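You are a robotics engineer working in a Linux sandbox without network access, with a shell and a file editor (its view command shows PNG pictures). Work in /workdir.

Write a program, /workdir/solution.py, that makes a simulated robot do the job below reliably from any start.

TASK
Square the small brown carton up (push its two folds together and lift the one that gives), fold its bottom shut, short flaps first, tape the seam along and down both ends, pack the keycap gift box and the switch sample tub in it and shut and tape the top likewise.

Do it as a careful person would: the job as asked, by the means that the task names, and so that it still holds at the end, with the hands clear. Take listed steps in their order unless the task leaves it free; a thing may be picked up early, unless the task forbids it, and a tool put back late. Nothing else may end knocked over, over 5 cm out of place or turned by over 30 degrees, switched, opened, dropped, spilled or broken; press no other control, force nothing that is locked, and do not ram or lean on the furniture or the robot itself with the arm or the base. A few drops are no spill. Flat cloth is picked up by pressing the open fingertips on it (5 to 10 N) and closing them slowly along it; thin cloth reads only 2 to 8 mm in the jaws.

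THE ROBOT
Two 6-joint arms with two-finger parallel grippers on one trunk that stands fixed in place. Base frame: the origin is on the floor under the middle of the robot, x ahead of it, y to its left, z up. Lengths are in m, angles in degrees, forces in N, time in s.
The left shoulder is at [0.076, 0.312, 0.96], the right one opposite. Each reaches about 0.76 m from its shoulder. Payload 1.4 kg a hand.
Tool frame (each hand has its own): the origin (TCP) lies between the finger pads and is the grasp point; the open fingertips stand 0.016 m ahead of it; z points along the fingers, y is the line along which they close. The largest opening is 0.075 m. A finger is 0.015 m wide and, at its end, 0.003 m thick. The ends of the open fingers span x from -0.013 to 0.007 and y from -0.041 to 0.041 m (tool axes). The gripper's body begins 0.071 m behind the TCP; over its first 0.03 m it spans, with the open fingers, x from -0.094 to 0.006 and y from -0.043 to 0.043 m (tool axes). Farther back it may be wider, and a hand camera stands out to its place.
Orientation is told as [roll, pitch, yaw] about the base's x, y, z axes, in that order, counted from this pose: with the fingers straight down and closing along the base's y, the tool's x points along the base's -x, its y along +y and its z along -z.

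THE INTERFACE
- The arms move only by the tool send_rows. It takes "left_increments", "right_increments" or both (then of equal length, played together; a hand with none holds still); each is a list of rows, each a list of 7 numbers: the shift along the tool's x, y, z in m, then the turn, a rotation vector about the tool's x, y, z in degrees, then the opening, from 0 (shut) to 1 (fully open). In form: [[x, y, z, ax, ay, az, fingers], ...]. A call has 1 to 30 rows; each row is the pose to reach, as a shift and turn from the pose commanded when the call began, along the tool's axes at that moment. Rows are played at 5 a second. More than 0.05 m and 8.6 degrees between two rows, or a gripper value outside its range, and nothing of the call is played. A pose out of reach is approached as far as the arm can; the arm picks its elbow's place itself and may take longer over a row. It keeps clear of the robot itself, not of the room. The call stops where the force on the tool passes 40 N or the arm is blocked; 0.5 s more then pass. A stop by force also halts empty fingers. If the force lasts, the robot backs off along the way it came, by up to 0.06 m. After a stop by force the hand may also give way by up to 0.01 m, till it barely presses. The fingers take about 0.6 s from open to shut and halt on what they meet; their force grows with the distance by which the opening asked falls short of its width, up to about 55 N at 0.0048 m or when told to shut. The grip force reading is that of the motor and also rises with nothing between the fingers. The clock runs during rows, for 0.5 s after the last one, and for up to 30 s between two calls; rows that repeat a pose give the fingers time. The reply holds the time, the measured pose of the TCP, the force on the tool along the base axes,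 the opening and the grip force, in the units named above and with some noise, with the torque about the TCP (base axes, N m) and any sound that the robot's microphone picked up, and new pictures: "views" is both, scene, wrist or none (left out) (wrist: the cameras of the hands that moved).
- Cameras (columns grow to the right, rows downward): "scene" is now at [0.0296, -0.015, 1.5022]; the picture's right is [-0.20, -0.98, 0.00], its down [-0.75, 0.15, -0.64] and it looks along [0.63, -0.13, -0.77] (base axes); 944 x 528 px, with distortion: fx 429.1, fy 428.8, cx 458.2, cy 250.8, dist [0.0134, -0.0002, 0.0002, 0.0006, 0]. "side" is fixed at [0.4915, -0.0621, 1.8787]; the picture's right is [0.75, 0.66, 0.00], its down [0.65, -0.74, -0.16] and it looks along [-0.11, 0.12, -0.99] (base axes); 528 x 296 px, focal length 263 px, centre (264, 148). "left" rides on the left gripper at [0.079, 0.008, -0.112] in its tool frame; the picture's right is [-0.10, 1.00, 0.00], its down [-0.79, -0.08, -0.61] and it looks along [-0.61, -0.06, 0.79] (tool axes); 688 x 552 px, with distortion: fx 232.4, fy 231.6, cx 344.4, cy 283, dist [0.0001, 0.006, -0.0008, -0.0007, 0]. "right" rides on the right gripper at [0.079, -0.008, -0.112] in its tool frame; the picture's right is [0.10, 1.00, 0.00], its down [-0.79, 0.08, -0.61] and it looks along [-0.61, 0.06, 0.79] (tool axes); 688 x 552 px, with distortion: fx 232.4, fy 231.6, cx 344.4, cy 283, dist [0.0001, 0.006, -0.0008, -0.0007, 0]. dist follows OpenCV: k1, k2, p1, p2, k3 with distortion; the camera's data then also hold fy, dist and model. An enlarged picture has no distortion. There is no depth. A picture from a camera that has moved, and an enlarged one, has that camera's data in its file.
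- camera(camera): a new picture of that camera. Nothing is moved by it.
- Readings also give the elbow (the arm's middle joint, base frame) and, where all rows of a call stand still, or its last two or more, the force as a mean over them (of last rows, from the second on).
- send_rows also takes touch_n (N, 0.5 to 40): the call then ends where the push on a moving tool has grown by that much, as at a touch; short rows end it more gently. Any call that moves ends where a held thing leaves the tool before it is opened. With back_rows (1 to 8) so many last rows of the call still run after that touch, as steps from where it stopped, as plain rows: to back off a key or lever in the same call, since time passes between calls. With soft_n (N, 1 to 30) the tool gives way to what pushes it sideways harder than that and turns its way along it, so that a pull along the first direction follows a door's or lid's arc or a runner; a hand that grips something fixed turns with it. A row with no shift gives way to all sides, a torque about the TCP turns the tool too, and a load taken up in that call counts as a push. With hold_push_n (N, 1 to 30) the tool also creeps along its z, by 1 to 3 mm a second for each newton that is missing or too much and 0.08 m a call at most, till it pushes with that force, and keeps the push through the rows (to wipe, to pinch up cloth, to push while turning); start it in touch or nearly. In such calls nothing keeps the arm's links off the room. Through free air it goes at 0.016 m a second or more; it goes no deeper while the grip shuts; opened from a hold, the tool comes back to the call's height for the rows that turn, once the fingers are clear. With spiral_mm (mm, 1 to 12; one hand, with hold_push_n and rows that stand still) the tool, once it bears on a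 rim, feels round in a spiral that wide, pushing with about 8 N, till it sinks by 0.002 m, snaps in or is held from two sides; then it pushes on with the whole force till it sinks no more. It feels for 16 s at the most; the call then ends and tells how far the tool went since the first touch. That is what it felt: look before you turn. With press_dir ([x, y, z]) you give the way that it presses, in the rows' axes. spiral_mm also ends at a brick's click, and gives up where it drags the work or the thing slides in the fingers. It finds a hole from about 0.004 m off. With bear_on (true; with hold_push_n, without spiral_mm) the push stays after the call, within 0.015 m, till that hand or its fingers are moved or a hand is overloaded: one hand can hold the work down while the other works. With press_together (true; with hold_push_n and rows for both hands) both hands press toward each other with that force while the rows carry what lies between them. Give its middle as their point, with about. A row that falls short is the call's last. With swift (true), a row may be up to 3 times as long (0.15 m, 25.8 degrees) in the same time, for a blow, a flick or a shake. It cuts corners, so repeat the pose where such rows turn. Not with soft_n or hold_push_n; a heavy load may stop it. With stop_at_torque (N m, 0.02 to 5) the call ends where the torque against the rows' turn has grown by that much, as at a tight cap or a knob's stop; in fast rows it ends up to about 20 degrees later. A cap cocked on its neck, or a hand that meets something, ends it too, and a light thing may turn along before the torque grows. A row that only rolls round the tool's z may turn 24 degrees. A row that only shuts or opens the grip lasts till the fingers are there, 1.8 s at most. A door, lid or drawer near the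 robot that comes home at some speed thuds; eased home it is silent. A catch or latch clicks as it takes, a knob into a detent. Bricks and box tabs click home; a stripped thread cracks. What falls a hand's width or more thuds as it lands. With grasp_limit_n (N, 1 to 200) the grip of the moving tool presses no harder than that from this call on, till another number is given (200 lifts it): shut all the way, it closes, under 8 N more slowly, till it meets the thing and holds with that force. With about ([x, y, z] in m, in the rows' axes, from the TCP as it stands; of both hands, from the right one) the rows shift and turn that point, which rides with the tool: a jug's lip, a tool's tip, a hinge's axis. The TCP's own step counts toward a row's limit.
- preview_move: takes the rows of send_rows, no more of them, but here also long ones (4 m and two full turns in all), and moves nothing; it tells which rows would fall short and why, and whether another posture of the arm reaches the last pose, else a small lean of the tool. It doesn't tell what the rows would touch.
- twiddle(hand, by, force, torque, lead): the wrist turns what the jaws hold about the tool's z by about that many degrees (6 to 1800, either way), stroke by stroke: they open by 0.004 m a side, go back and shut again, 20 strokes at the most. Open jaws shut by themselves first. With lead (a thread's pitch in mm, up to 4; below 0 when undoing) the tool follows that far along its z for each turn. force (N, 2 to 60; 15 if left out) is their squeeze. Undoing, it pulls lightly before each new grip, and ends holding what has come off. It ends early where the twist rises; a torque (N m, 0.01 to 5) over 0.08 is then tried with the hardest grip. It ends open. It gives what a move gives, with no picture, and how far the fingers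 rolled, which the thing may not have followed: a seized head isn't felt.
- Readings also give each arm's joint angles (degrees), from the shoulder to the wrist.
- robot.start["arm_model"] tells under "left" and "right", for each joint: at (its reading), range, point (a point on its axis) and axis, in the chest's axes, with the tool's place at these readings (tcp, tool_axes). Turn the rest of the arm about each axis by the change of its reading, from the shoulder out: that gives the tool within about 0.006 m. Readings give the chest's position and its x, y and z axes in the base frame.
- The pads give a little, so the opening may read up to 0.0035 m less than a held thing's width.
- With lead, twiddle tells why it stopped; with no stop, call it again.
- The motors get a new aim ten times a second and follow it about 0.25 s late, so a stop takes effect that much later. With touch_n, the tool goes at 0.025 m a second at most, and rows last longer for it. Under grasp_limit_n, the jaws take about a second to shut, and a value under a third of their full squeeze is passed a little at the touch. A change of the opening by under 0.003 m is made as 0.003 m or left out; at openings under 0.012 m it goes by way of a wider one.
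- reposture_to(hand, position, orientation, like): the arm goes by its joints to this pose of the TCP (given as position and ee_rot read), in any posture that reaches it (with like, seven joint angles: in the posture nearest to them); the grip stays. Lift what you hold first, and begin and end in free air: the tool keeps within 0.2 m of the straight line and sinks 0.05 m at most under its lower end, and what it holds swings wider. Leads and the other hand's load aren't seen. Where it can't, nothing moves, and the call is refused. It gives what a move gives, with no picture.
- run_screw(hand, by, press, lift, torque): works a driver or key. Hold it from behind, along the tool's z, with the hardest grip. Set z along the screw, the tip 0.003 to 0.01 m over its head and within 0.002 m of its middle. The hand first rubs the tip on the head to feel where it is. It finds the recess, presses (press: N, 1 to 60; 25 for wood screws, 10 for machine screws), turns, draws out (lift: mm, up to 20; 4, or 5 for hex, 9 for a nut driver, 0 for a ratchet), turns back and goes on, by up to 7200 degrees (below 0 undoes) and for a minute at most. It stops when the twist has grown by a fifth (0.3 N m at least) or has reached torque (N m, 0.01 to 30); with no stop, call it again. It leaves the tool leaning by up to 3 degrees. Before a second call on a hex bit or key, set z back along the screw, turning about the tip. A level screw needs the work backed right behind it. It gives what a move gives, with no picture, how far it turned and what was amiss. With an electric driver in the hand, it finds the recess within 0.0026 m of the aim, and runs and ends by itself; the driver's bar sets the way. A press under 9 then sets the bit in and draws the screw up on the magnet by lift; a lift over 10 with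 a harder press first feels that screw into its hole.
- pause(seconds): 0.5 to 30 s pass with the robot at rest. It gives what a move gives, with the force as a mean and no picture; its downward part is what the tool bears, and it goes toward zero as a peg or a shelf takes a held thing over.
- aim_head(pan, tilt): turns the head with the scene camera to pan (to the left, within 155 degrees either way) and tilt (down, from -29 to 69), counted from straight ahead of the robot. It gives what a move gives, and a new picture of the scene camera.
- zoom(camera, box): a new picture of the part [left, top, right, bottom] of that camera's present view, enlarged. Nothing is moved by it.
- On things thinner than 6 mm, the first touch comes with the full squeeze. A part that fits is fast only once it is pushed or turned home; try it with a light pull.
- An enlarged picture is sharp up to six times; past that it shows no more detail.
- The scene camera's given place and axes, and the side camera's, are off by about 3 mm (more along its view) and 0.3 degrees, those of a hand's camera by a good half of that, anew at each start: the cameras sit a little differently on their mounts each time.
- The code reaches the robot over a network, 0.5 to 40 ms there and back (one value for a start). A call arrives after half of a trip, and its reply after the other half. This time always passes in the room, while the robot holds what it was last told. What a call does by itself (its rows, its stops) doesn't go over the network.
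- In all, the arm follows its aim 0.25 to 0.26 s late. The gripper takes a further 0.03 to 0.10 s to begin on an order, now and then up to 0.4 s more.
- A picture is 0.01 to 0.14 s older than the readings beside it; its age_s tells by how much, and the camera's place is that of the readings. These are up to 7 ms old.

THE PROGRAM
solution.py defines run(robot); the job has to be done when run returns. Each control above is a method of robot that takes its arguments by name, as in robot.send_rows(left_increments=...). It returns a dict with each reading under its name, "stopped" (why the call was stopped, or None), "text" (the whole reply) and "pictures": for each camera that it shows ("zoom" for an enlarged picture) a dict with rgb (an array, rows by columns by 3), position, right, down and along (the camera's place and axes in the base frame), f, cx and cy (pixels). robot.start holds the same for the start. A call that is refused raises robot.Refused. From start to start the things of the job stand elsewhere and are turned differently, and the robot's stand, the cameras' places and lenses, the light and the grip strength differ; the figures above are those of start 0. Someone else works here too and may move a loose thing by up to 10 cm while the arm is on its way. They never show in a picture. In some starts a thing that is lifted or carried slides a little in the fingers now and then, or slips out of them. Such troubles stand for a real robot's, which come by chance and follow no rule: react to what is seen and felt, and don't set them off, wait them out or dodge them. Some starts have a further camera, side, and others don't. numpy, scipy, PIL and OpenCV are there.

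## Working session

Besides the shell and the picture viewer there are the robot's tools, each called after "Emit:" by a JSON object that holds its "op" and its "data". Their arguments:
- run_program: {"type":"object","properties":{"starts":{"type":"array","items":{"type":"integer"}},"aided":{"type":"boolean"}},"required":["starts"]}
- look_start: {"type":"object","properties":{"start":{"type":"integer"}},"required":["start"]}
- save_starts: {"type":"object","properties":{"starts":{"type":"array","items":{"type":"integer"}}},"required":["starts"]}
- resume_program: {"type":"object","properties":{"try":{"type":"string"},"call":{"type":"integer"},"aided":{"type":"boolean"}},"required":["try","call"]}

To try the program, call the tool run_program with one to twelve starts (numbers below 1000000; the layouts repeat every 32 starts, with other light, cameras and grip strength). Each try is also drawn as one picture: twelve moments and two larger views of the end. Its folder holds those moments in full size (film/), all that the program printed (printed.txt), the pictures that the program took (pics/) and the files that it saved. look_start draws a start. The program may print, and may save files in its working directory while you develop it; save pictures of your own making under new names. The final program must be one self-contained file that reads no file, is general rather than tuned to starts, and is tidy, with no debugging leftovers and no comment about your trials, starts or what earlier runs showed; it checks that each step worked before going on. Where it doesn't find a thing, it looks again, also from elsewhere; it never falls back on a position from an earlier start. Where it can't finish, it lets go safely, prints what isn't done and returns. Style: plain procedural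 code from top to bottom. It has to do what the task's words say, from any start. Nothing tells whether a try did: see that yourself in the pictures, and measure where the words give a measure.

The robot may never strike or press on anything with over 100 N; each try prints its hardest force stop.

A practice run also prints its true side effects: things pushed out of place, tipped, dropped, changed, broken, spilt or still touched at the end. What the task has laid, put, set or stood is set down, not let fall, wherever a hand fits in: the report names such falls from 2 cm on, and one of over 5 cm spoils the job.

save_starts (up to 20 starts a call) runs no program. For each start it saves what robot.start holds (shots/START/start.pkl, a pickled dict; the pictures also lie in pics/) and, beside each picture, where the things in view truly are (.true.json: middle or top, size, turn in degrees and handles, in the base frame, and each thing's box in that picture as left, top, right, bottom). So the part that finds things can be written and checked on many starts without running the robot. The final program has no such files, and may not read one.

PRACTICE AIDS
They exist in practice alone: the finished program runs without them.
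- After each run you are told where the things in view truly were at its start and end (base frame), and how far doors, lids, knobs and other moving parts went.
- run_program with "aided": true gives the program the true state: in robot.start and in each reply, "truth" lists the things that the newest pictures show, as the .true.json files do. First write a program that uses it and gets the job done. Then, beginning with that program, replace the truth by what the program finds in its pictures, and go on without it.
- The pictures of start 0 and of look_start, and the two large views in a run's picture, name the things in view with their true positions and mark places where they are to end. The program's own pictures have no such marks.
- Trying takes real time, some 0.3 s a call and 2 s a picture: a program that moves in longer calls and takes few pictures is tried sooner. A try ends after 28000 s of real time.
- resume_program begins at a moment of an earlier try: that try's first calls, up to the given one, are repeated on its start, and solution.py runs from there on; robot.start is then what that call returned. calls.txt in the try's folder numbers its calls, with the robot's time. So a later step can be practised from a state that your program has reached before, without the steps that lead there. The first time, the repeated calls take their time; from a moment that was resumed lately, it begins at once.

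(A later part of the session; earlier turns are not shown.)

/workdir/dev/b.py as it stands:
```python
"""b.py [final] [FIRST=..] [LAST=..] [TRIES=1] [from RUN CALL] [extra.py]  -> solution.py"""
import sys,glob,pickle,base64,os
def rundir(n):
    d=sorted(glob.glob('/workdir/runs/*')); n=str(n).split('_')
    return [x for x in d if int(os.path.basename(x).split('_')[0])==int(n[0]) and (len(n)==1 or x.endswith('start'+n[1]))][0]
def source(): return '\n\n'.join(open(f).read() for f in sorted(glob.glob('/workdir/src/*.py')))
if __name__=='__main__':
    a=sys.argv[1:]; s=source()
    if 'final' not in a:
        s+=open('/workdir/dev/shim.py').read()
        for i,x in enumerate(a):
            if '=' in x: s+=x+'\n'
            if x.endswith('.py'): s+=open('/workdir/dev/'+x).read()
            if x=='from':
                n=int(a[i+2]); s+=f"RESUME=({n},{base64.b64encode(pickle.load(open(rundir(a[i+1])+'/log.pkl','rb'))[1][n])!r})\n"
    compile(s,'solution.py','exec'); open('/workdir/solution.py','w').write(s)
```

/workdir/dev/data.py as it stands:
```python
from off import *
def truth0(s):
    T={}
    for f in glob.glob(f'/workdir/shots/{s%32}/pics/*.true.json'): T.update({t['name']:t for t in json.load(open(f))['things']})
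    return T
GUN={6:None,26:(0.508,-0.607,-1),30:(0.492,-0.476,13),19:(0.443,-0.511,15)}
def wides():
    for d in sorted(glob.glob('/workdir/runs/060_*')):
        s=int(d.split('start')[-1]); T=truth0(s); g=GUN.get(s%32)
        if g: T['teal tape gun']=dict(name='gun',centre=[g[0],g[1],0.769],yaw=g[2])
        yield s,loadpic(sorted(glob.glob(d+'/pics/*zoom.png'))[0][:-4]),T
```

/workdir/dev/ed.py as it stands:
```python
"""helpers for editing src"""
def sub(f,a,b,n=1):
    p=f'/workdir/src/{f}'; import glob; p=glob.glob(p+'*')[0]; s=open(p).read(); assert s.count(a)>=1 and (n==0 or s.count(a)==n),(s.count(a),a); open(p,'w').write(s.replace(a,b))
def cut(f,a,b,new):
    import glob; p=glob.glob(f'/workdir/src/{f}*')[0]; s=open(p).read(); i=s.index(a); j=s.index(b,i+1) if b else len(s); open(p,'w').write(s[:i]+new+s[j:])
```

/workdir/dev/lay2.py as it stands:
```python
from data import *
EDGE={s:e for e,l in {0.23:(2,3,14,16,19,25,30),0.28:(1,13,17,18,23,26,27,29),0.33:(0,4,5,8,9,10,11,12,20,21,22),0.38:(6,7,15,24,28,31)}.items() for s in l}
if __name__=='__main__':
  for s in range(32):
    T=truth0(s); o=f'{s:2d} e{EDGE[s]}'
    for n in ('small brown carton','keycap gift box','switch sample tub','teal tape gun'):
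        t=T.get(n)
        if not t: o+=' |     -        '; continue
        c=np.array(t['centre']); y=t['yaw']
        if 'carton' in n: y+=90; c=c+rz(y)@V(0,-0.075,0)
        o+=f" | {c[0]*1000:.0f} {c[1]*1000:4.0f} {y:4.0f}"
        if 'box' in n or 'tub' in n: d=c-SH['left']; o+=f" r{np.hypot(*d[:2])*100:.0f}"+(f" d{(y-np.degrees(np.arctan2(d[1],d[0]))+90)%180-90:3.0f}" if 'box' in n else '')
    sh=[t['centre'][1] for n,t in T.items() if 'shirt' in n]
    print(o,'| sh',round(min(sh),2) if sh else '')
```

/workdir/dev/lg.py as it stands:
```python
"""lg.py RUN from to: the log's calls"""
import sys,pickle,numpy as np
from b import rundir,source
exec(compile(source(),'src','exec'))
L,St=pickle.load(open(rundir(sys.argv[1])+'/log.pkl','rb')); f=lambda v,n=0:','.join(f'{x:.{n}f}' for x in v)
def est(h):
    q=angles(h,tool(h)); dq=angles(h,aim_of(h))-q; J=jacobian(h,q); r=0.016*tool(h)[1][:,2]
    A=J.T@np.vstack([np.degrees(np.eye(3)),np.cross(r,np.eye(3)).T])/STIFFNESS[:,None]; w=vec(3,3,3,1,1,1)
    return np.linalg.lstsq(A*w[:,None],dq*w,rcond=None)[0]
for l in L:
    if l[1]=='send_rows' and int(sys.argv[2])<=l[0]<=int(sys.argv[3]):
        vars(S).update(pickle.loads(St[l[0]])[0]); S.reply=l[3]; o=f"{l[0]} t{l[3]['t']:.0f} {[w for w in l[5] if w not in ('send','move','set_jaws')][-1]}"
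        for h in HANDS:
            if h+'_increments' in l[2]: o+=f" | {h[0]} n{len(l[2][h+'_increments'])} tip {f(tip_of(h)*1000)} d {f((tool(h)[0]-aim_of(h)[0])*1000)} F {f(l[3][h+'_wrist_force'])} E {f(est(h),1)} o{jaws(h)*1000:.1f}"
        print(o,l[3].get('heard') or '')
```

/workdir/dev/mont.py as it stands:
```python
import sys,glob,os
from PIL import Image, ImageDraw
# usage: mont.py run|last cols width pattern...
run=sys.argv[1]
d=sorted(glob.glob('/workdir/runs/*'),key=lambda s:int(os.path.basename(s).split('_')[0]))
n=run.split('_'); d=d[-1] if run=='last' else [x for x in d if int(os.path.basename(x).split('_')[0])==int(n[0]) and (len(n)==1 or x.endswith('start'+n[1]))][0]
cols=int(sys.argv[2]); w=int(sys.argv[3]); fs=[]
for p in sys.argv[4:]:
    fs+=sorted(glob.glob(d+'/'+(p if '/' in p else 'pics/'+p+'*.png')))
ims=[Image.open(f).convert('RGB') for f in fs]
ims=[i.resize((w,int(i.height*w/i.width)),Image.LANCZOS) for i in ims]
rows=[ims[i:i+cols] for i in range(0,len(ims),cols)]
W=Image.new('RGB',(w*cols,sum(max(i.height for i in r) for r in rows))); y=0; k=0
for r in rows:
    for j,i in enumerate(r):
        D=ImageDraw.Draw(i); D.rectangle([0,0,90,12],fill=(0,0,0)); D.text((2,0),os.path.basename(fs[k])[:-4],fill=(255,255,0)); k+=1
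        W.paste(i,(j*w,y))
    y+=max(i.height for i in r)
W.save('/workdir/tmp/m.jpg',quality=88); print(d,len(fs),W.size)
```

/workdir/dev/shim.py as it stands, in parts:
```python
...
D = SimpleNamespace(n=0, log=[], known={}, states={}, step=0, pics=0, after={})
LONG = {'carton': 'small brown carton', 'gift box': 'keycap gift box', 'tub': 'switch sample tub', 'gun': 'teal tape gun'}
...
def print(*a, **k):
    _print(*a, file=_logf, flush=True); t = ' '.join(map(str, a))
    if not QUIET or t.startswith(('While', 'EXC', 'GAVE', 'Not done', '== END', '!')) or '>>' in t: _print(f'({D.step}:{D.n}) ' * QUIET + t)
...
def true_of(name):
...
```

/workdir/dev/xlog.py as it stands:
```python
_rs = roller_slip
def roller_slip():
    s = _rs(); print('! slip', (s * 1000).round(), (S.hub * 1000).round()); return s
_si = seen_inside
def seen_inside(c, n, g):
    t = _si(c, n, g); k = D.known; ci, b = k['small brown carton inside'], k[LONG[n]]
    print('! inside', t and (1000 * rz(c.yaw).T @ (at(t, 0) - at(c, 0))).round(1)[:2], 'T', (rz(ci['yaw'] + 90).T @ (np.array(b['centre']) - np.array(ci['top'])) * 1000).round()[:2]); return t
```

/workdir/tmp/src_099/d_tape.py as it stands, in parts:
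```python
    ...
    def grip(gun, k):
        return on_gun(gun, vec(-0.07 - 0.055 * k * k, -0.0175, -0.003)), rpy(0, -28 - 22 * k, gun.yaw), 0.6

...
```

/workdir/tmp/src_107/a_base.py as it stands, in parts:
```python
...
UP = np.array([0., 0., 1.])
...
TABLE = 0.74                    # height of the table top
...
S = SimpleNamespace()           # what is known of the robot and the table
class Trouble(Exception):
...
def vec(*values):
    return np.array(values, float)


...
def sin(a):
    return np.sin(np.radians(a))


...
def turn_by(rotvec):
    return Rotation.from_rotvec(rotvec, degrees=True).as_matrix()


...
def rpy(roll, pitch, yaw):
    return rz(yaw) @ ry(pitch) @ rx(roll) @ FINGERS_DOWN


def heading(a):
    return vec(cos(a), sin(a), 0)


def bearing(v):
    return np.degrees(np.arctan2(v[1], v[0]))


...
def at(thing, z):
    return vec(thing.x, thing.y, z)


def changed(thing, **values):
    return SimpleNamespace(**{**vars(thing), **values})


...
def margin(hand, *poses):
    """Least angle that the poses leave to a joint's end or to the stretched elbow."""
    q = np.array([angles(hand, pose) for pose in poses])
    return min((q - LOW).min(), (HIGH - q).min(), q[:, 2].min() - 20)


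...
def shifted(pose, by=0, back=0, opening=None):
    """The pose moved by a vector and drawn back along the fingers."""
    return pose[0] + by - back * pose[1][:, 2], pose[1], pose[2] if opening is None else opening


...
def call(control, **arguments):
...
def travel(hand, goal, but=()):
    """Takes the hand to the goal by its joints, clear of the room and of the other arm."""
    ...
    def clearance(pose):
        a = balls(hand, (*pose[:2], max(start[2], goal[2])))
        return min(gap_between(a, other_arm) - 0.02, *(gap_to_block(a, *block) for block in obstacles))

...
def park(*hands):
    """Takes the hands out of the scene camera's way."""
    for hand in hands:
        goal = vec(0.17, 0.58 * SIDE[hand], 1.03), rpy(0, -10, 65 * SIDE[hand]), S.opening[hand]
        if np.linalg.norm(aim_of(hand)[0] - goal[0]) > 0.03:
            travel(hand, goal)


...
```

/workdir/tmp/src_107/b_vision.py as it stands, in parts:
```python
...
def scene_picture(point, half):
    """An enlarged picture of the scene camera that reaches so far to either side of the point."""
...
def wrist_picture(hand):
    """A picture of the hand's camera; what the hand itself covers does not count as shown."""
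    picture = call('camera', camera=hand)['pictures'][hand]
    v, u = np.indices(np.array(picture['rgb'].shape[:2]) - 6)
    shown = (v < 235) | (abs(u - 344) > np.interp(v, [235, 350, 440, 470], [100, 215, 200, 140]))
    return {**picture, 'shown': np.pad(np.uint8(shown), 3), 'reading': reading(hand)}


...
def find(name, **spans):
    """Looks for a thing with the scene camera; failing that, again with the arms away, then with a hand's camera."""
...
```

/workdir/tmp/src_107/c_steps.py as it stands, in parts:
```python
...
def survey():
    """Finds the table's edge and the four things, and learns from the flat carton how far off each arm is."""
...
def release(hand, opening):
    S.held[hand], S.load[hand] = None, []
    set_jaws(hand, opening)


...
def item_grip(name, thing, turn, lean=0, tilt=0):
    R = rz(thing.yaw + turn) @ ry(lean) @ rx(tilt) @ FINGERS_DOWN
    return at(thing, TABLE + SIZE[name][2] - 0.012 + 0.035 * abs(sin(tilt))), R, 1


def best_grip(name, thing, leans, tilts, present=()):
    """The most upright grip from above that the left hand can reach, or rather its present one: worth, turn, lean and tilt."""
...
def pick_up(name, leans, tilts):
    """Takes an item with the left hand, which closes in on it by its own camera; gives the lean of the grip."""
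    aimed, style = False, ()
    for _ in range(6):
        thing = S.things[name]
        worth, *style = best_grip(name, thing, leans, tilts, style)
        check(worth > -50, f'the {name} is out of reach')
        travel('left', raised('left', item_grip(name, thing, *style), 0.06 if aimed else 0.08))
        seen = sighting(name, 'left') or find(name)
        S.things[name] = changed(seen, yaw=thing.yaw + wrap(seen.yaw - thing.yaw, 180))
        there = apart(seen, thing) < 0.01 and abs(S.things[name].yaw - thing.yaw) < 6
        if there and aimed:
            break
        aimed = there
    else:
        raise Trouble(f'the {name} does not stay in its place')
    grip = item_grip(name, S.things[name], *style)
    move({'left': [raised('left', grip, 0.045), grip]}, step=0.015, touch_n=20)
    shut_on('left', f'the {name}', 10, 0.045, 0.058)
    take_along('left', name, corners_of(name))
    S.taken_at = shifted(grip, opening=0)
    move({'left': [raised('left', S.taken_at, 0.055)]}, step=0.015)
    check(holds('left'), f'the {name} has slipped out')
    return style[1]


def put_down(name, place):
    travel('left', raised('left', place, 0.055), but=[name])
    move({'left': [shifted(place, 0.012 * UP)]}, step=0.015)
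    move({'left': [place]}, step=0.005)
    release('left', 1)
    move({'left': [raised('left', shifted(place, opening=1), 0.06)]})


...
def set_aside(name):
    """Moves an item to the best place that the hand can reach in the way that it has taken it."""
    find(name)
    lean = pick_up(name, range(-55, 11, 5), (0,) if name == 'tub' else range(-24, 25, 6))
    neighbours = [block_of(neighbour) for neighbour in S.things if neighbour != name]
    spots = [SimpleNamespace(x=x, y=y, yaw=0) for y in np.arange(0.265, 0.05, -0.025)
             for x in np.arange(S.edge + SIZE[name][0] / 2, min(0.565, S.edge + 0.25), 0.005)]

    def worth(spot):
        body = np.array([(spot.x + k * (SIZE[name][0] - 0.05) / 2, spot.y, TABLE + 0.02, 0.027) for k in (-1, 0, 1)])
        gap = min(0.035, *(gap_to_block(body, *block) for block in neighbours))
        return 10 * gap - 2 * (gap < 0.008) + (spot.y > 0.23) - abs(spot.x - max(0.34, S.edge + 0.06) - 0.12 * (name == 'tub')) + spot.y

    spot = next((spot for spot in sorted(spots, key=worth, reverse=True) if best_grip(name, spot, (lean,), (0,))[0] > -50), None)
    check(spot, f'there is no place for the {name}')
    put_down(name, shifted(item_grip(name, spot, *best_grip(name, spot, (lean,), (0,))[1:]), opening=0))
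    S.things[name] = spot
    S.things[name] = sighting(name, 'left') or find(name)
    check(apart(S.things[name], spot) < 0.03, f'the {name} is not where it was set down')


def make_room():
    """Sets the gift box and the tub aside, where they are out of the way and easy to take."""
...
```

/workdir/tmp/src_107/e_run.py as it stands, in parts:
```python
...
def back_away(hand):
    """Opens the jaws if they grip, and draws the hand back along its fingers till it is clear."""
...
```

View /workdir/runs/108_start140/film.png

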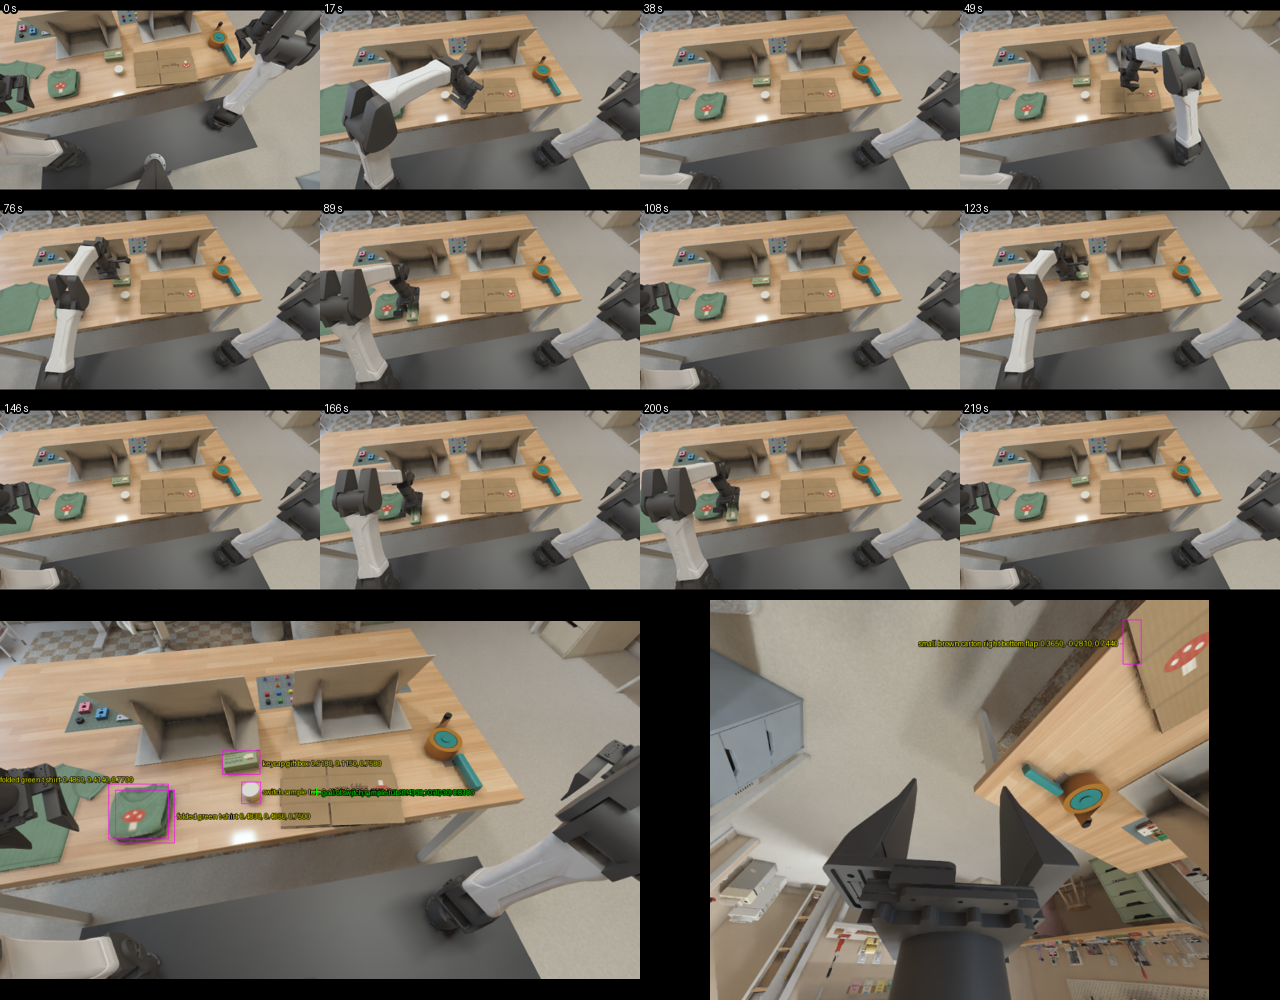

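```bash
cd /workdir/dev; python3 lg.py 107_79 56 72 | cut -c1-200; grep -n "^\[\(5[0-9]\|6[0-9]\|7[0-9]\)\]" ../runs/107_start79/log.txt | cut -c1-170; python3 lg.py 107_98 44 54 | cut -c1-200; python3 b.py QUIET=1 LAST=1 xlog.py
```

```text
56 t99 travel | l n13 tip 305,421,1004 d 2,-0,-1 F 1,-0,0 E -0.4,-0.1,1.1 o74.7 
59 t104 travel | l n16 tip 554,28,832 d 0,-0,1 F -1,1,1 E 0.2,-0.2,-0.5 o74.7 
61 t105 travel | l n1 tip 554,26,812 d 0,1,1 F 6,-2,1 E 0.1,-0.3,-0.6 o74.7 
63 t109 pick_up | l n6 tip 553,26,753 d 0,1,2 F 1,-1,2 E 0.5,-0.9,-1.5 o74.7 
64 t111 shut_on | l n1 tip 552,26,750 d -1,1,-1 F 4,-1,1 E 0.1,-0.1,0.4 o51.1 
65 t114 pick_up | l n4 tip 552,25,804 d 0,0,0 F -7,3,-2 E 0.0,0.0,0.0 o20.5 
67 t118 release | l n1 tip 551,25,804 d -1,0,0 F -0,1,-0 E 0.1,-0.0,-0.2 o61.2 
68 t119 back_away | l n3 tip 548,41,833 d -0,-1,-1 F 6,-3,0 E -0.3,0.3,0.9 o61.2 
69 t120 back_away | l n3 tip 544,58,862 d -0,-1,-1 F 5,-2,-0 E -0.4,0.3,0.8 o61.2 
70 t123 travel | l n14 tip 304,420,1004 d 0,-1,0 F 3,0,1 E -0.1,0.1,-0.2 o61.2 
14:[55] w tub 557,267 y0 v.56 e.90 c.97 T 566,255,761 y-19
15:[57] gift box 551,36 y-77 v1.00 e.89 c.57 T 555,28,758 y103
16:[58] gift box 551,37 y-77 v1.00 e.90 c.57 T 555,28,758 y103
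17:[60] w gift box 551,34 y-77 v1.00 e.69 c.76 T 555,28,758 y103
18:[62] w gift box 550,34 y-78 v.89 e.63 c.74 T 555,28,758 y103
20:[71] tub 563,261 y0 v1.01 e.97 c.99 T 566,255,761 y-19
21:[72] gift box 552,32 y-76 v1.00 e.87 c.57 T 555,25,758 y104
22:[73] gift box 551,33 y-76 v1.00 e.91 c.57 T 555,25,758 y104
23:[75] w gift box 550,30 y-76 v1.00 e.70 c.76 T 555,25,758 y104
24:[77] w gift box 549,33 y-77 v.91 e.68 c.69 T 555,25,758 y104
44 t80 travel | l n15 tip 359,184,829 d -3,0,1 F -5,1,1 E 0.1,0.1,-0.3 o75.0 
46 t82 travel | l n1 tip 361,186,808 d -1,0,-0 F 0,-1,1 E 0.0,0.2,0.5 o75.0 
48 t85 pick_up | l n6 tip 361,187,748 d -1,0,-0 F -4,0,1 E 0.0,0.0,0.2 o75.0 
49 t88 shut_on | l n1 tip 361,187,748 d -0,1,-0 F 0,-1,0 E -0.0,0.1,0.6 o51.4 
50 t90 pick_up | l n4 tip 361,187,803 d 0,0,0 F -0,-1,-2 E 0.0,0.0,0.0 o41.0 
52 t94 release | l n1 tip 361,187,803 d 0,0,-0 F 0,-0,-1 E 0.1,-0.0,0.2 o61.7 
53 t95 back_away | l n3 tip 360,188,838 d -1,0,-0 F -1,-0,-1 E 0.2,-0.0,0.5 o61.7 
54 t96 back_away | l n3 tip 361,189,872 d 0,1,-1 F 0,1,-1 E 0.2,-0.1,1.7 o61.7 
```

Emit:
{"op": "run_program", "data": {"starts": [140], "aided": true}}

```text
start 140: the program ran to its end; ended at 160 s after 100 calls; force stops 1, the hardest at 40 N; side effects: none; picture: runs/109_start140/film.png
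truly, at the start (base frame, m): small brown carton middle [0.474, -0.109, 0.742], turned -98.0 degrees; keycap gift box middle [0.605, 0.106, 0.758], turned 85.0 degrees; small brown carton inside top [0.43, -0.103, 0.818], turned -98.0 degrees; switch sample tub middle [0.49, 0.088, 0.761], turned -166.0 degrees; folded green t-shirt middle [0.486, 0.414, 0.77], turned -89.0 degrees; folded green t-shirt middle [0.483, 0.405, 0.75], turned -91.0 degrees; teal tape gun middle [0.529, -0.577, 0.769], turned 1.0 degrees; small brown carton right bottom flap middle [0.365, -0.281, 0.744], turned to -0.0 degrees (shut 90.0, open 0.0); small brown carton right wall middle [0.449, -0.293, 0.744], turned to 2.0 degrees (shut 90.0, open 0.0); small brown carton back bottom flap middle [0.366, -0.246, 0.751], turned to 0.0 degrees (shut 90.0, open 0.0); small brown carton back wall middle [0.454, -0.258, 0.751], turned to 178.0 degrees (shut 90.0, open 0.0); small brown carton back top flap middle [0.542, -0.27, 0.751], turned to 0.0 degrees (shut 90.0, open 0.0)
truly, at the end (base frame, m): small brown carton middle [0.474, -0.109, 0.742], turned -98.0 degrees; keycap gift box middle [0.4, 0.261, 0.758], turned 0.0 degrees; small brown carton inside top [0.43, -0.103, 0.818], turned -98.0 degrees; switch sample tub middle [0.52, 0.262, 0.761], turned 164.0 degrees; folded green t-shirt middle [0.486, 0.414, 0.77], turned -89.0 degrees; folded green t-shirt middle [0.483, 0.405, 0.75], turned -91.0 degrees; small brown carton right bottom flap middle [0.365, -0.281, 0.744], turned to -0.0 degrees (shut 90.0, open 0.0)
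truly, parts that move: small brown carton right bottom flap turns from 90 (shut) to 0 (open) degrees: -0 at the start, -0 to -0 on the way, -0 at the end; small brown carton right wall turns from 90 (shut) to 0 (open) degrees: 2 at the start, 2 to 2 on the way, 2 at the end; small brown carton back bottom flap turns from 90 (shut) to 0 (open) degrees: 0 at the start, 0 to 0 on the way, 0 at the end; small brown carton back wall turns from 90 (shut) to 0 (open) degrees: 178 at the start, 178 to 178 on the way, 178 at the end; small brown carton back top flap turns from 90 (shut) to 0 (open) degrees: 0 at the start, 0 to 0 on the way, 0 at the end; small brown carton left bottom flap turns from 90 (shut) to 0 (open) degrees: 0 at the start, 0 to 0 on the way, 0 at the end; small brown carton front bottom flap turns from 90 (shut) to 0 (open) degrees: 0 at the start, 0 to 0 on the way, 0 at the end; small brown carton left wall turns from 90 (shut) to 0 (open) degrees: 2 at the start, 2 to 2 on the way, 2 at the end
(1:57) While making room: a move was stopped (stopped in row 3 (left hand): the force on the tool passed its limit at 40 N (the readings are from after the stop); the commanded pose is now the measured one).
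(2:100) == END [100] t160
```

```bash
cd /workdir/dev; python3 lg.py 109_140 38 82 | cut -c1-200; grep -n "^\[\([4-8][0-9]\)\]" ../runs/109_start140/log.txt | cut -c1-170;  python3 mont.py 109_140 4 400 '05[0-9]_left' '06[0-9]_left' '07[0-9]_left'
```

```text
38 t66 travel | r n15 tip 173,-582,1013 d 2,0,-1 F -1,4,-2 E -0.1,0.1,1.8 o75.0 
42 t76 travel | l n22 tip 614,108,836 d -1,-0,1 F 7,-2,-0 E 0.0,-0.1,-0.5 o75.0 
44 t78 travel | l n1 tip 610,108,815 d -2,-0,-1 F -8,2,1 E -0.4,0.2,0.3 o75.0 
46 t80 travel | l n2 tip 603,166,835 d -1,2,-1 F 8,-1,1 E -0.0,-0.3,0.1 o75.0 
48 t82 travel | l n1 tip 601,178,836 d -1,1,1 F -9,1,0 E 0.1,-0.3,-0.8 o75.0 
50 t83 travel | l n1 tip 602,179,818 d -1,1,2 F 1,-0,2 E 0.3,-0.5,-1.9 o75.0 
52 t87 pick_up | l n6 tip 602,179,758 d 0,-0,2 F 0,1,1 E 0.5,-0.6,-1.7 o75.0 
53 t89 shut_on | l n1 tip 602,179,757 d 0,-0,2 F 1,-1,0 E 0.3,-0.4,-1.3 o54.5 
54 t90 pick_up | l n4 tip 600,180,808 d -1,1,-3 F -1,-0,-2 E -0.3,0.4,1.4 o54.5 
55 t94 travel | l n16 tip 398,266,803 d -0,1,-0 F -4,1,0 E -0.1,-0.0,0.3 o54.5 
56 t95 put_down | l n3 tip 399,266,762 d 0,1,2 F -2,0,5 E -0.5,-0.0,-2.2 o54.5 
57 t97 put_down | l n3 tip 398,266,758 d 0,0,0 F 0,0,3 E 0.0,0.0,0.0 o53.1 
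59 t103 travel | l n14 tip 602,179,809 d 0,0,-2 F -6,1,-1 E -0.3,0.2,1.3 o53.1 
60 t104 put_down | l n3 tip 601,180,766 d -0,1,-1 F 1,-0,2 E -0.0,-0.2,0.7 o53.1 
61 t105 put_down | l n3 tip 601,181,757 d -1,2,1 F -0,1,4 E 0.7,-1.1,-1.9 o53.1 
62 t106 release | l n1 tip 601,181,758 d -1,2,2 F 0,-0,-1 E 0.9,-1.3,-2.4 o75.0 
63 t107 put_down | l n2 tip 602,179,813 d 1,0,-3 F -0,0,-1 E -0.9,0.5,2.5 o75.0 
64 t108 back_away | l n3 tip 595,183,847 d 0,0,-3 F 0,-0,-1 E -0.9,0.5,2.3 o75.0 
65 t110 back_away | l n3 tip 590,185,882 d 1,-1,-3 F -2,-1,-2 E -1.0,0.5,2.2 o75.0 
66 t112 travel | l n11 tip 304,421,1002 d 1,0,-2 F 2,1,2 E -0.6,-0.2,4.0 o75.0 
69 t117 travel | l n12 tip 606,179,836 d -1,-2,0 F -9,1,-1 E 0.2,0.2,-0.2 o75.0 
71 t119 travel | l n1 tip 606,179,815 d -0,-1,-1 F -7,0,-0 E -0.4,0.2,0.7 o75.0 
73 t122 pick_up | l n6 tip 604,179,755 d -1,-1,-1 F 1,-1,2 E -0.4,0.4,1.1 o75.0 
74 t125 shut_on | l n1 tip 604,179,754 d -1,-1,-2 F 1,-0,1 E -0.4,0.5,1.6 o55.4 
75 t126 pick_up | l n4 tip 603,181,807 d -1,-0,-4 F 1,-1,-1 E -0.4,0.6,2.7 o55.4 
76 t130 travel | l n14 tip 399,264,800 d -1,-1,-3 F 2,-0,-2 E 0.5,0.2,5.0 o55.4 
77 t131 put_down | l n3 tip 400,264,759 d 0,-1,-1 F 0,-1,3 E -0.0,0.2,1.8 o55.4 
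78 t132 put_down | l n3 tip 400,265,748 d -0,-0,0 F -2,-1,6 E -0.1,0.0,-0.4 o51.3 
79 t134 release | l n1 tip 400,265,749 d -0,-0,1 F 0,0,0 E -0.2,0.1,-0.9 o75.0 
80 t135 put_down | l n2 tip 401,264,805 d 1,-1,-3 F -1,0,-2 E 0.3,0.1,3.6 o75.0 
82 t138 travel | l n8 tip 305,420,1002 d 1,-1,-3 F 2,1,-0 E -0.6,-0.1,5.3 o75.0 
10:[40] gift box 611,109 y85 v1.00 e.83 c.55 T 605,106,758 y85
11:[41] gift box 612,110 y85 v1.00 e.87 c.55 T 605,106,758 y85
12:[43] w gift box 609,110 y85 v.70 e.83 c.70 T 605,106,758 y85
13:[45] w gift box 601,166 y85 v.40 e.89 c.15 T 597,165,758 y84
14:[47] w gift box 599,179 y82 v.64 e.85 c.67 T 595,177,758 y84
15:[49] w gift box 600,180 y83 v.70 e.89 c.71 T 595,177,758 y84
16:[51] w gift box 598,181 y85 v.64 e.84 c.67 T 595,177,758 y84
18:[67] gift box 604,181 y86 v1.00 e.87 c.56 T 598,178,758 y86
19:[68] gift box 604,181 y86 v1.00 e.87 c.56 T 598,178,758 y86
20:[70] w gift box 603,180 y85 v.73 e.82 c.67 T 598,178,758 y86
21:[72] w gift box 601,181 y85 v.67 e.80 c.62 T 598,178,758 y86
22:[81] w gift box 403,266 y0 v.66 e.86 c.66 T 400,261,758 y0
23:[83] tub 496,91 y0 v1.01 e.91 c.85 T 490,88,761 y-166
24:[84] tub 497,90 y0 v1.01 e.90 c.85 T 490,88,761 y-166
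25:[86] w tub 492,91 y0 v.77 e.87 c.92 T 490,88,761 y-166
26:[88] w tub 491,89 y0 v.56 e.86 c.91 T 490,88,761 y-166
/workdir/runs/109_start140 5 (1600, 640)
```

```bash
cd /workdir/dev; python3 mont.py 108_130 2 700 '438_zoom' '442_left'; grep -h "shut_on | l\|pick_up | l n4\|put_down | l" ../runs/106_start*/log.txt ../runs/107_start*/log.txt | head -0; for r in 106_1{18,19,20,21,22,23,24,25,26,27,28,29}; do python3 lg.py $r 38 110 | grep -A5 "shut_on | l" | grep -v travel | awk '{printf "%s/%s ", $3, $NF}' | sed 's/shut_on/\nshut_on/g' | grep -v "/o[0-3]\.[0-9]" | grep "shut_on/o5[3-9]"; done
```

```text
/workdir/runs/108_start130 2 (1400, 561)
```

View /workdir/tmp/m.jpg

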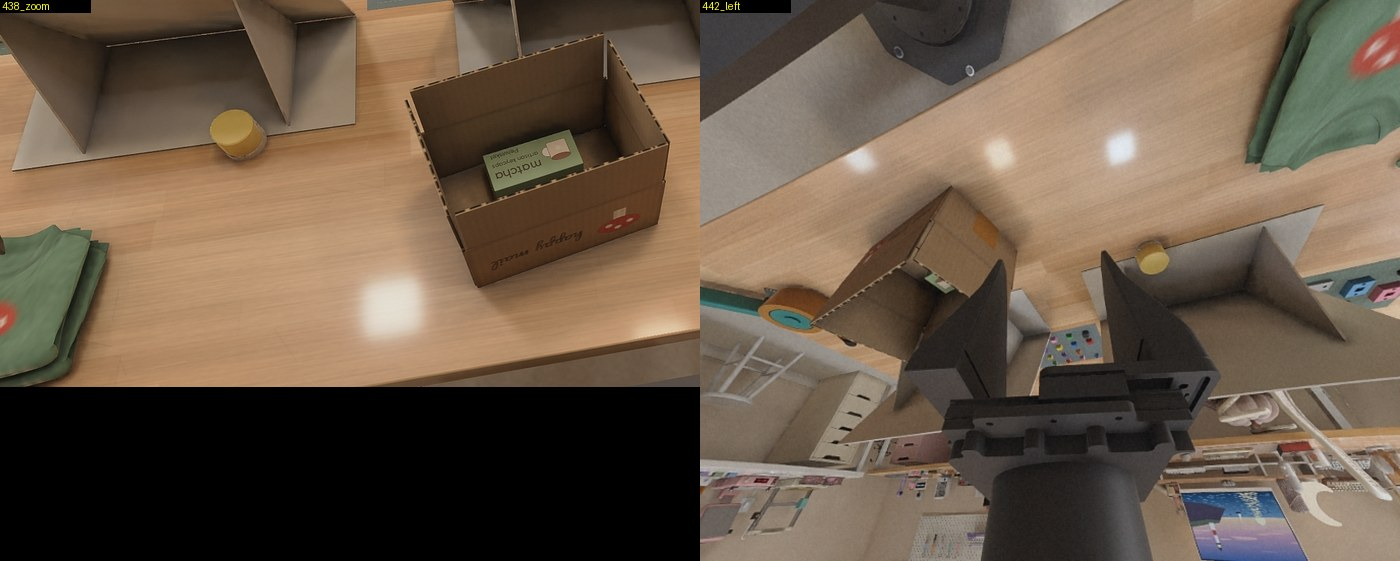

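```bash
cd /workdir/dev; cat > e_.py <<'EOF'
from ed import *
sub('c', 'closes in on it by its own camera; gives the lean of the grip."""', 'closes in on it by its own camera; gives the lean and tilt of the grip."""')
sub('c', "    return style[1]\n", "    return style[1:]\n")
sub('c', "    lean = pick_up(name, range(-55, 11, 5), (0,) if name == 'tub' else range(-24, 25, 6))\n",
 "    lean, tilt = pick_up(name, range(-55, 11, 5), (0,) if name == 'tub' else range(-24, 25, 6))\n")
sub('c', "if best_grip(name, spot, (lean,), (0,))[0] > -50), None)", "if best_grip(name, spot, (lean,), (tilt,))[0] > -50), None)")
sub('c', "    put_down(name, shifted(item_grip(name, spot, *best_grip(name, spot, (lean,), (0,))[1:]), opening=0))\n",
 "    grip = item_grip(name, spot, *best_grip(name, spot, (lean,), (tilt,))[1:])\n    put_down(name, shifted(grip, 0.012 * abs(sin(tilt)) * UP, opening=0))\n")
EOF
python3 e_.py; LAST=1 python3 kin.py $(seq 0 31) 2>&1 | tail -34; cat xflip.py | head -30; grep -n "def \|BODY" shim.py
```

```text
0 0.33 t38 gif 0.395,0.265 tub 0.547,0.265
1 0.28 t38 gif 0.345,0.265 tub 0.467,0.265
2 0.23 t14 gif 0.340,0.265 tub 0.477,0.259
3 0.23 t14 gif 0.340,0.265 tub 0.513,0.301
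4 0.33 t36 gif 0.395,0.265 tub 0.517,0.265
5 0.33 t32 gif 0.395,0.265 tub 0.517,0.265
6 0.38 t34 gif 0.445,0.265 tub 0.562,0.265
7 0.38 t33 gif 0.440,0.265 tub 0.562,0.265
8 0.33 t37 gif 0.395,0.265 tub 0.517,0.265
9 0.33 t31 gif 0.395,0.265 tub 0.517,0.265
10 0.33 t18 gif 0.473,0.261 tub 0.362,0.265
11 0.33 t33 gif 0.395,0.265 tub 0.517,0.265
12 0.33 t39 gif 0.395,0.265 tub 0.517,0.265
13 0.28 t36 gif 0.345,0.265 tub 0.467,0.265
14 0.23 t40 gif 0.340,0.265 tub 0.462,0.265
15 0.38 t38 gif 0.440,0.265 tub 0.562,0.265
16 0.23 t36 gif 0.340,0.265 tub 0.462,0.265
17 0.28 t35 gif 0.345,0.265 tub 0.467,0.265
18 0.28 t36 gif 0.345,0.265 tub 0.467,0.265
19 0.23 t31 gif 0.340,0.265 tub 0.462,0.265
20 0.33 t32 gif 0.395,0.265 tub 0.517,0.265
21 0.33 t38 gif 0.395,0.265 tub 0.517,0.265
22 0.33 t33 1:rooml1b24/45@pick_up=-0 gif 0.395,0.265 tub 0.517,0.265
23 0.28 t56 1:rooml4b33/45@put_down=-3 1:rooml4b25/37@put_down=-3 1:rooml4b25/37@pick_up=-3 1:rooml4b33/45@pick_up=-3 gif 0.525,0.265 tub 0.407,0.265
24 0.38 t35 gif 0.445,0.265 tub 0.562,0.265
25 0.23 t34 gif 0.340,0.265 tub 0.462,0.265
26 0.28 t34 gif 0.345,0.265 tub 0.467,0.265
27 0.28 t34 gif 0.345,0.265 tub 0.467,0.265
28 0.38 t33 gif 0.445,0.265 tub 0.562,0.265
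29 0.28 t36 gif 0.345,0.265 tub 0.467,0.265
30 0.23 t37 gif 0.340,0.265 tub 0.462,0.265
31 0.38 t44 gif 0.445,0.265 tub 0.562,0.265
def BODY():
    S.tries = 0; survey(); p = gun_place(-1); bring_gun(gun_at(on_gun(p, ROLL), p.yaw)); turn_gun_over(find('gun')); stand_by('right')
    peek(); print('! flipped', true_of('gun'))
    print('! recovered', attempt('readying', ready_gun)); S.tries = 0
    print('! again', attempt('taking', lambda: (take_gun(), lay_gun_down(), stand_by('right'))), attempt('back', put_gun_back))
    peek(); print('! end', true_of('gun'), S.gun_home.x, S.gun_home.y, S.gun_home.yaw)
for _n in ('draw_gun_near', 'turn_gun_over', 'grip_gun'):
    globals()[_n] = (lambda f, n: lambda *a: (print('!', n, *(f'{getattr(S.things["gun"], k):.3f}' for k in ('x', 'y', 'yaw', 'side'))), f(*a))[1])(globals()[_n], _n)
10:def print(*a, **k):
13:def state():
17:def call(control, **kw):
25:def status():
27:def true_of(name):
39:def fit(picture, name, guess, window, turn, spans={}):
45:def solve_error(hand, views, scene):
47:def show(tag, *hands):
50:def peek(tag='', cam='scene'):
52:FIRST, LAST, RESUME, BODY, TRIES, EVERY, CAMS, STOP, BOX = 0, 99, None, None, 3, 1, [], 9999, [300,150,660,352]
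53:def run(robot):
59:        if BODY: S.tries = 0; BODY()
```

```bash
cd /workdir/dev; cat kin.py | head -60; sed -n 1,75p shim.py
```

```text
"""kin.py START...: kinematic run of src with stubbed vision; prints the least margin / clearances for each step"""
import os,sys,time,traceback
from b import source
from data import truth0
from lay2 import EDGE
exec(compile(source(),'src','exec'))
NS=SimpleNamespace; R={}
CARTON={9:(.505,-.2,0),11:(.505,-.1,0),21:(.48,-.2,0)}
GUN={1:(536,-525,7),2:(444,-441,10),4:(543,-441,9),5:(564,-544,1),6:(569,-601,10),9:(548,-551,15),10:(564,-421,8),11:(571,-457,2),12:(531,-577,0),13:(505,-635,11),15:(604,-599,4),19:(443,-511,15),20:(532,-531,9),21:(578,-596,4),22:(563,-546,3),24:(666,-616,11),31:(660,-600,12)}
def layout(s):
    T=truth0(s); o={}; t=T.get('small brown carton')
    x,y,yaw=CARTON[s] if not t else (*(np.array(t['centre'])+rz(t['yaw']+90)@vec(0,-0.075,0))[:2],t['yaw']+90)
    o['carton']=NS(x=x,y=y,yaw=yaw,shear=2,lying=True,sealed=False,far=0,left=0,near=0,right=0)
    for n,l in (('gift box','keycap gift box'),('tub','switch sample tub'),('gun','teal tape gun')):
        t=T.get(l); o[n]=NS(x=t['centre'][0],y=t['centre'][1],yaw=t['yaw']) if t else NS(x=EDGE[s]+0.26,y=y-0.34,yaw=10)
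    if s in GUN: o['gun']=NS(x=GUN[s][0]/1000,y=GUN[s][1]/1000,yaw=GUN[s][2])
    o['gun'].side=1
    return o
def call(control,**k):
    if control=='send_rows':
        n=0
        for h in HANDS:
            rows=k.get(h+'_increments')
            if rows is None: continue
            a,A=np.zeros(3),np.eye(3); n=len(rows)
            for w in rows:
                b,B=np.array(w[:3]),turn_by(w[3:6]); assert np.linalg.norm(b-a)<0.05 and np.linalg.norm(turn_of(B@A.T))<8.6,'long row'; a,A=b,B
        R['t']+=0.2*n+0.5
    R['t']+=k.get('seconds',0); S.heard+='rip rip snap'
    return {'stopped':None,'text':''}
_send=send
def send(rows,**k):
    for i in range(0,len(next(iter(rows.values())))):
        B={h:balls(h,rows[h][i] if h in rows else aim_of(h)) for h in HANDS}; who=[f.name for f in traceback.extract_stack() if f.filename=='src' and f.name not in('move','set_jaws')][-1]
        def note(key,v):
            if v<R['low'].get((key,who),9e9): R['low'][key,who]=v
        note('arms',gap_between(*B.values())*1000-20)
        for h in rows:
            note('reach'+h[0],margin(h,rows[h][i])-3); gs=[(gap_to_block(B[h],*b),j) for j,b in enumerate(blocks(S.things)) if j]; g,j=min(gs); note('room'+h[0]+str(j)+('' if g>0.008 else f"b{np.argmin([gap_to_block(B[h][i:i+1],*blocks(S.things)[j]) for i in range(len(B[h]))])}/{len(B[h])}"),g*1000-8)
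            if who not in('pick_up','pack','release','put_down','leave_inside'):
                for n in S.things:
                    if n!='carton' and n!=S.held[h] and not(who in('set_aside','put_down') and np.hypot(*(at(S.things[n],0)-rows[h][i][0])[:2])<0.01) and not(n=='gun' and 'gun' in who): note(n[:3]+h[0],gap_to_block(B[h],*block_of(n))*1000-8)
    _send(rows,**k)
reading=lambda h:S.sent[h]
jaws=lambda h:0.05
def shut_on(h,*a): set_jaws(h,0)
holds=lambda h:True
def sighting(name,hand=None,turn=0,**spans): return changed(S.things[name],in_view=1,edges=1,**({'shear':30} if turn==4 else {}))
NOISE=int(os.environ.get('NOISE',0)); _sight=sighting
def sighting(name,hand=None,turn=0,**spans):
    t=_sight(name,hand,turn,**spans)
    if NOISE and name=='carton' and not hasattr(t,'seen%d'%R['i']) and 'check_unmoved' not in [f.name for f in traceback.extract_stack()] and R['i'] not in(2,):
        t=changed(t,x=t.x+G.normal()*0.005,y=t.y+G.normal()*0.005,yaw=t.yaw+G.normal()*2,**{'seen%d'%R['i']:1})
    return t
def recognise(*g): S.things['carton']=g[-1]; return g[-1]
def hub_in_hand(): return vec(0,0,-0.006*(S.held['right']=='gun')*(NOISE%2))
def seen_inside(c,n,g): R['si']=R.get('si',0)+1; return changed(g,y=g.y+0.006*(R['si']%2))
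def check_tape(c): pass
_check=check
def check(g,c): _check(g or 'fingertips do not' in c or 'roller does not' in c,c)


# ======== DEV SHIM
import pickle, time, base64, traceback
np.set_printoptions(precision=4, suppress=True, linewidth=200)
D = SimpleNamespace(n=0, log=[], known={}, states={}, step=0, pics=0, after={})
LONG = {'carton': 'small brown carton', 'gift box': 'keycap gift box', 'tub': 'switch sample tub', 'gun': 'teal tape gun'}
_call, _sighting, _solve = call, sighting, solve_error
_print, QUIET, _logf = print, False, open('log.txt', 'w')
def print(*a, **k):
    _print(*a, file=_logf, flush=True); t = ' '.join(map(str, a))
    if not QUIET or t.startswith(('While', 'EXC', 'GAVE', 'Not done', '== END', '!')) or '>>' in t: _print(f'({D.step}:{D.n}) ' * QUIET + t)
def state():
    d = {k: v for k, v in vars(S).items() if k not in ('robot', 'reply', 'head')}
    if hasattr(S, 'head'): d['head'] = {**S.head, 'rgb': S.head['rgb'].shape}
    return pickle.dumps((d, D.step, D.known))
def call(control, **kw):
    D.states[D.n] = D.states.get(D.n) or state()
    t0 = time.time(); D.n += 1; r = _call(control, **kw)
    D.known.update({t['name']: {**t, 'n': D.n} for t in r.get('truth') or [] if 'shirt' not in t['name']})
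    D.log.append((D.n, control, kw, {k: v for k, v in r.items() if k != 'pictures'}, time.time() - t0, [f.name for f in traceback.extract_stack()[-6:-1]]))
    odd = [l[:200] for l in r['text'].split('\n') if l.startswith(('stopped', 'the ', 'left hand', 'right hand')) and 'stops so far' not in l]
    if odd and not r.get('stopped'): print(f'[{D.n}] >>', odd)
    return r
def status():
    return ' '.join(''.join(w[0] for w in n.replace('back', 'K').split()[3:]) + f"={t['now']:.0f}" for n, t in sorted(D.known.items(), key=lambda a: a[0].split()[::-1]) if 'moves' in t and abs(t['now']) > 1.5)
def true_of(name):
    t = D.known.get(LONG[name])
    if not t or t['n'] != D.n: return ''
    c, yaw = np.array(t['centre']), t['yaw']
    if name == 'carton':
        w = D.known.get('small brown carton left wall', {}).get('now', 2); yaw += 90; g = S.things['carton']
        if g.lying and not g.sealed: c = c - 0.075 * cos(w) * heading(yaw + 90)
        elif not g.lying:
            if g.sealed: yaw += 180
            c = c + 0.0768 * heading(yaw - (90 - w)); yaw = wrap(yaw, 180)
    return f" T {c[0]*1000:.0f},{c[1]*1000:.0f},{c[2]*1000:.0f} y{yaw:.0f}" + (f" t{t['tilt']}" if t['tilt'] else '') + (' ' + status() if name == 'carton' else '')
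_fit = fit
def fit(picture, name, guess, window, turn, spans={}):
    t = _fit(picture, name, guess, window, turn, spans); D.log.append((D.n, 'fit', name, guess, t, spans, picture['shown'].shape, cv2.imencode('.png', picture['shown'])[1], {k: picture[k] for k in ('position', 'right', 'down', 'along')}, S.edge))
    if name in S.things or name != 'carton': tr = true_of(name)
    else: tr = ''
    print(f"[{D.n}] {'w ' if 'reading' in picture else ''}{name} {t.x*1000:.0f},{t.y*1000:.0f} y{t.yaw:.0f}", *(f'{k[0]}{getattr(t, k):.0f}' for k in spans), f"v{t.in_view:.2f} e{t.edges:.2f} c{t.colour:.2f}".replace('0.', '.') + tr)
    return t
def solve_error(hand, views, scene):
    m = _solve(hand, views, scene); print(hand, (S.error[hand] * np.repeat([1, 1000, 1], [6, 6, 2])).round(1), round(m, 2)); return m
def show(tag, *hands):
    f = lambda v, n=0: ','.join(f'{x:.{n}f}' for x in v)
    for h in hands: print(f"[{D.n}] {tag} {h[0]} tip={f(tip_of(h)*1000)} d={f((tool(h)[0]-aim_of(h)[0])*1000)} F={f(S.reply[h+'_wrist_force'])} o={jaws(h)*1000:.1f}")
def peek(tag='', cam='scene'):
    call('camera', camera=cam); print(f'[{D.n}] {tag}', true_of('carton'))
FIRST, LAST, RESUME, BODY, TRIES, EVERY, CAMS, STOP, BOX = 0, 99, None, None, 3, 1, [], 9999, [300,150,660,352]
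def run(robot):
    begin(robot); first = FIRST
    if RESUME:
        D.n, blob = RESUME; d, step, D.known = pickle.loads(base64.b64decode(blob)); vars(S).update(d); first = FIRST or step
        S.head = {**S.head, 'rgb': np.zeros(S.head['rgb'], np.uint8)}
    try:
        if BODY: S.tries = 0; BODY()
        for D.step in range(first, min(LAST + 1, len(STEPS))):
            words, step = STEPS[D.step]; D.states[D.n] = state(); print(f"== {D.step} [{D.n}] t{S.reply['t']:.0f} {words}")
            if TRIES == 1: S.tries = 0; step()
            elif not attempt(words, step): print('GAVE UP'); break
            if D.step in (10, 11, 12) and all(LONG[n] in D.known for n in LONG):
                t = D.known[LONG['carton']]; Y = rz(t['yaw'] + 90); c = np.array(t['centre']) - 0.0768 * Y[:, 0]
                if D.step == 12: print('! in carton', *(f"{n} {(1000 * Y.T @ (np.array(D.known[LONG[n]]['centre']) - c)).round()} y{wrap(D.known[LONG[n]]['yaw'] - t['yaw'], 180):.0f} n{D.known[LONG[n]]['n']}" for n in ITEMS), status())
        else: D.step += 1; print(f"== END [{D.n}] t{S.reply['t']:.0f}")
    except Exception as e:
        print('EXC', repr(e), [f'{f.name}:{f.lineno}' for f in traceback.extract_tb(e.__traceback__)][1:])
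    finally:
        D.states[D.n] = state(); pickle.dump((D.log, D.states), open('log.pkl', 'wb'))
```

```bash
cd /workdir/dev; cat > xtub.py <<'EOF'
def tumble(roll, up):
    find('tub'); pick_up('tub', (0,), (0,))
    grip = S.taken_at; p = vec(S.edge + 0.12, 0.2, TABLE + 0.03 + up)
    R0 = grip[1]; yaw = bearing(-R0[:, 0])
    best = max(((p, turn_by(s * roll * heading(a)) @ rpy(0, 0, y), 0) for s in (1, -1) for a in range(0, 180, 30) for y in (a + 90, a - 90)),
               key=lambda q: min(10, margin('left', q)) + 1000 * min(0.01, clearance('left', q, ['tub'])))
    travel('left', best, but=['tub']); release('left', 1); call('pause', seconds=3)
    S.things['tub'] = changed(S.things['tub'], x=p[0], y=p[1]); back_away('left'); park('left')
    scene_picture(vec(S.edge + 0.22, 0.15, TABLE), 0.6); print('! tumbled', true_of('tub'), D.known[LONG['tub']])
def BODY():
    S.tries = 0; survey(); make_room()
    tumble(70, 0.06)
    scene_picture(at(S.things['tub'], TABLE + 0.05), 0.42)
    travel('left', (vec(S.edge + 0.12, 0.2, TABLE + 0.11), rpy(0, 0, 0), 1)); wrist_picture('left')
EOF
python3 b.py QUIET=1 FIRST=1 LAST=0 xtub.py
```

```text
(no output)
```

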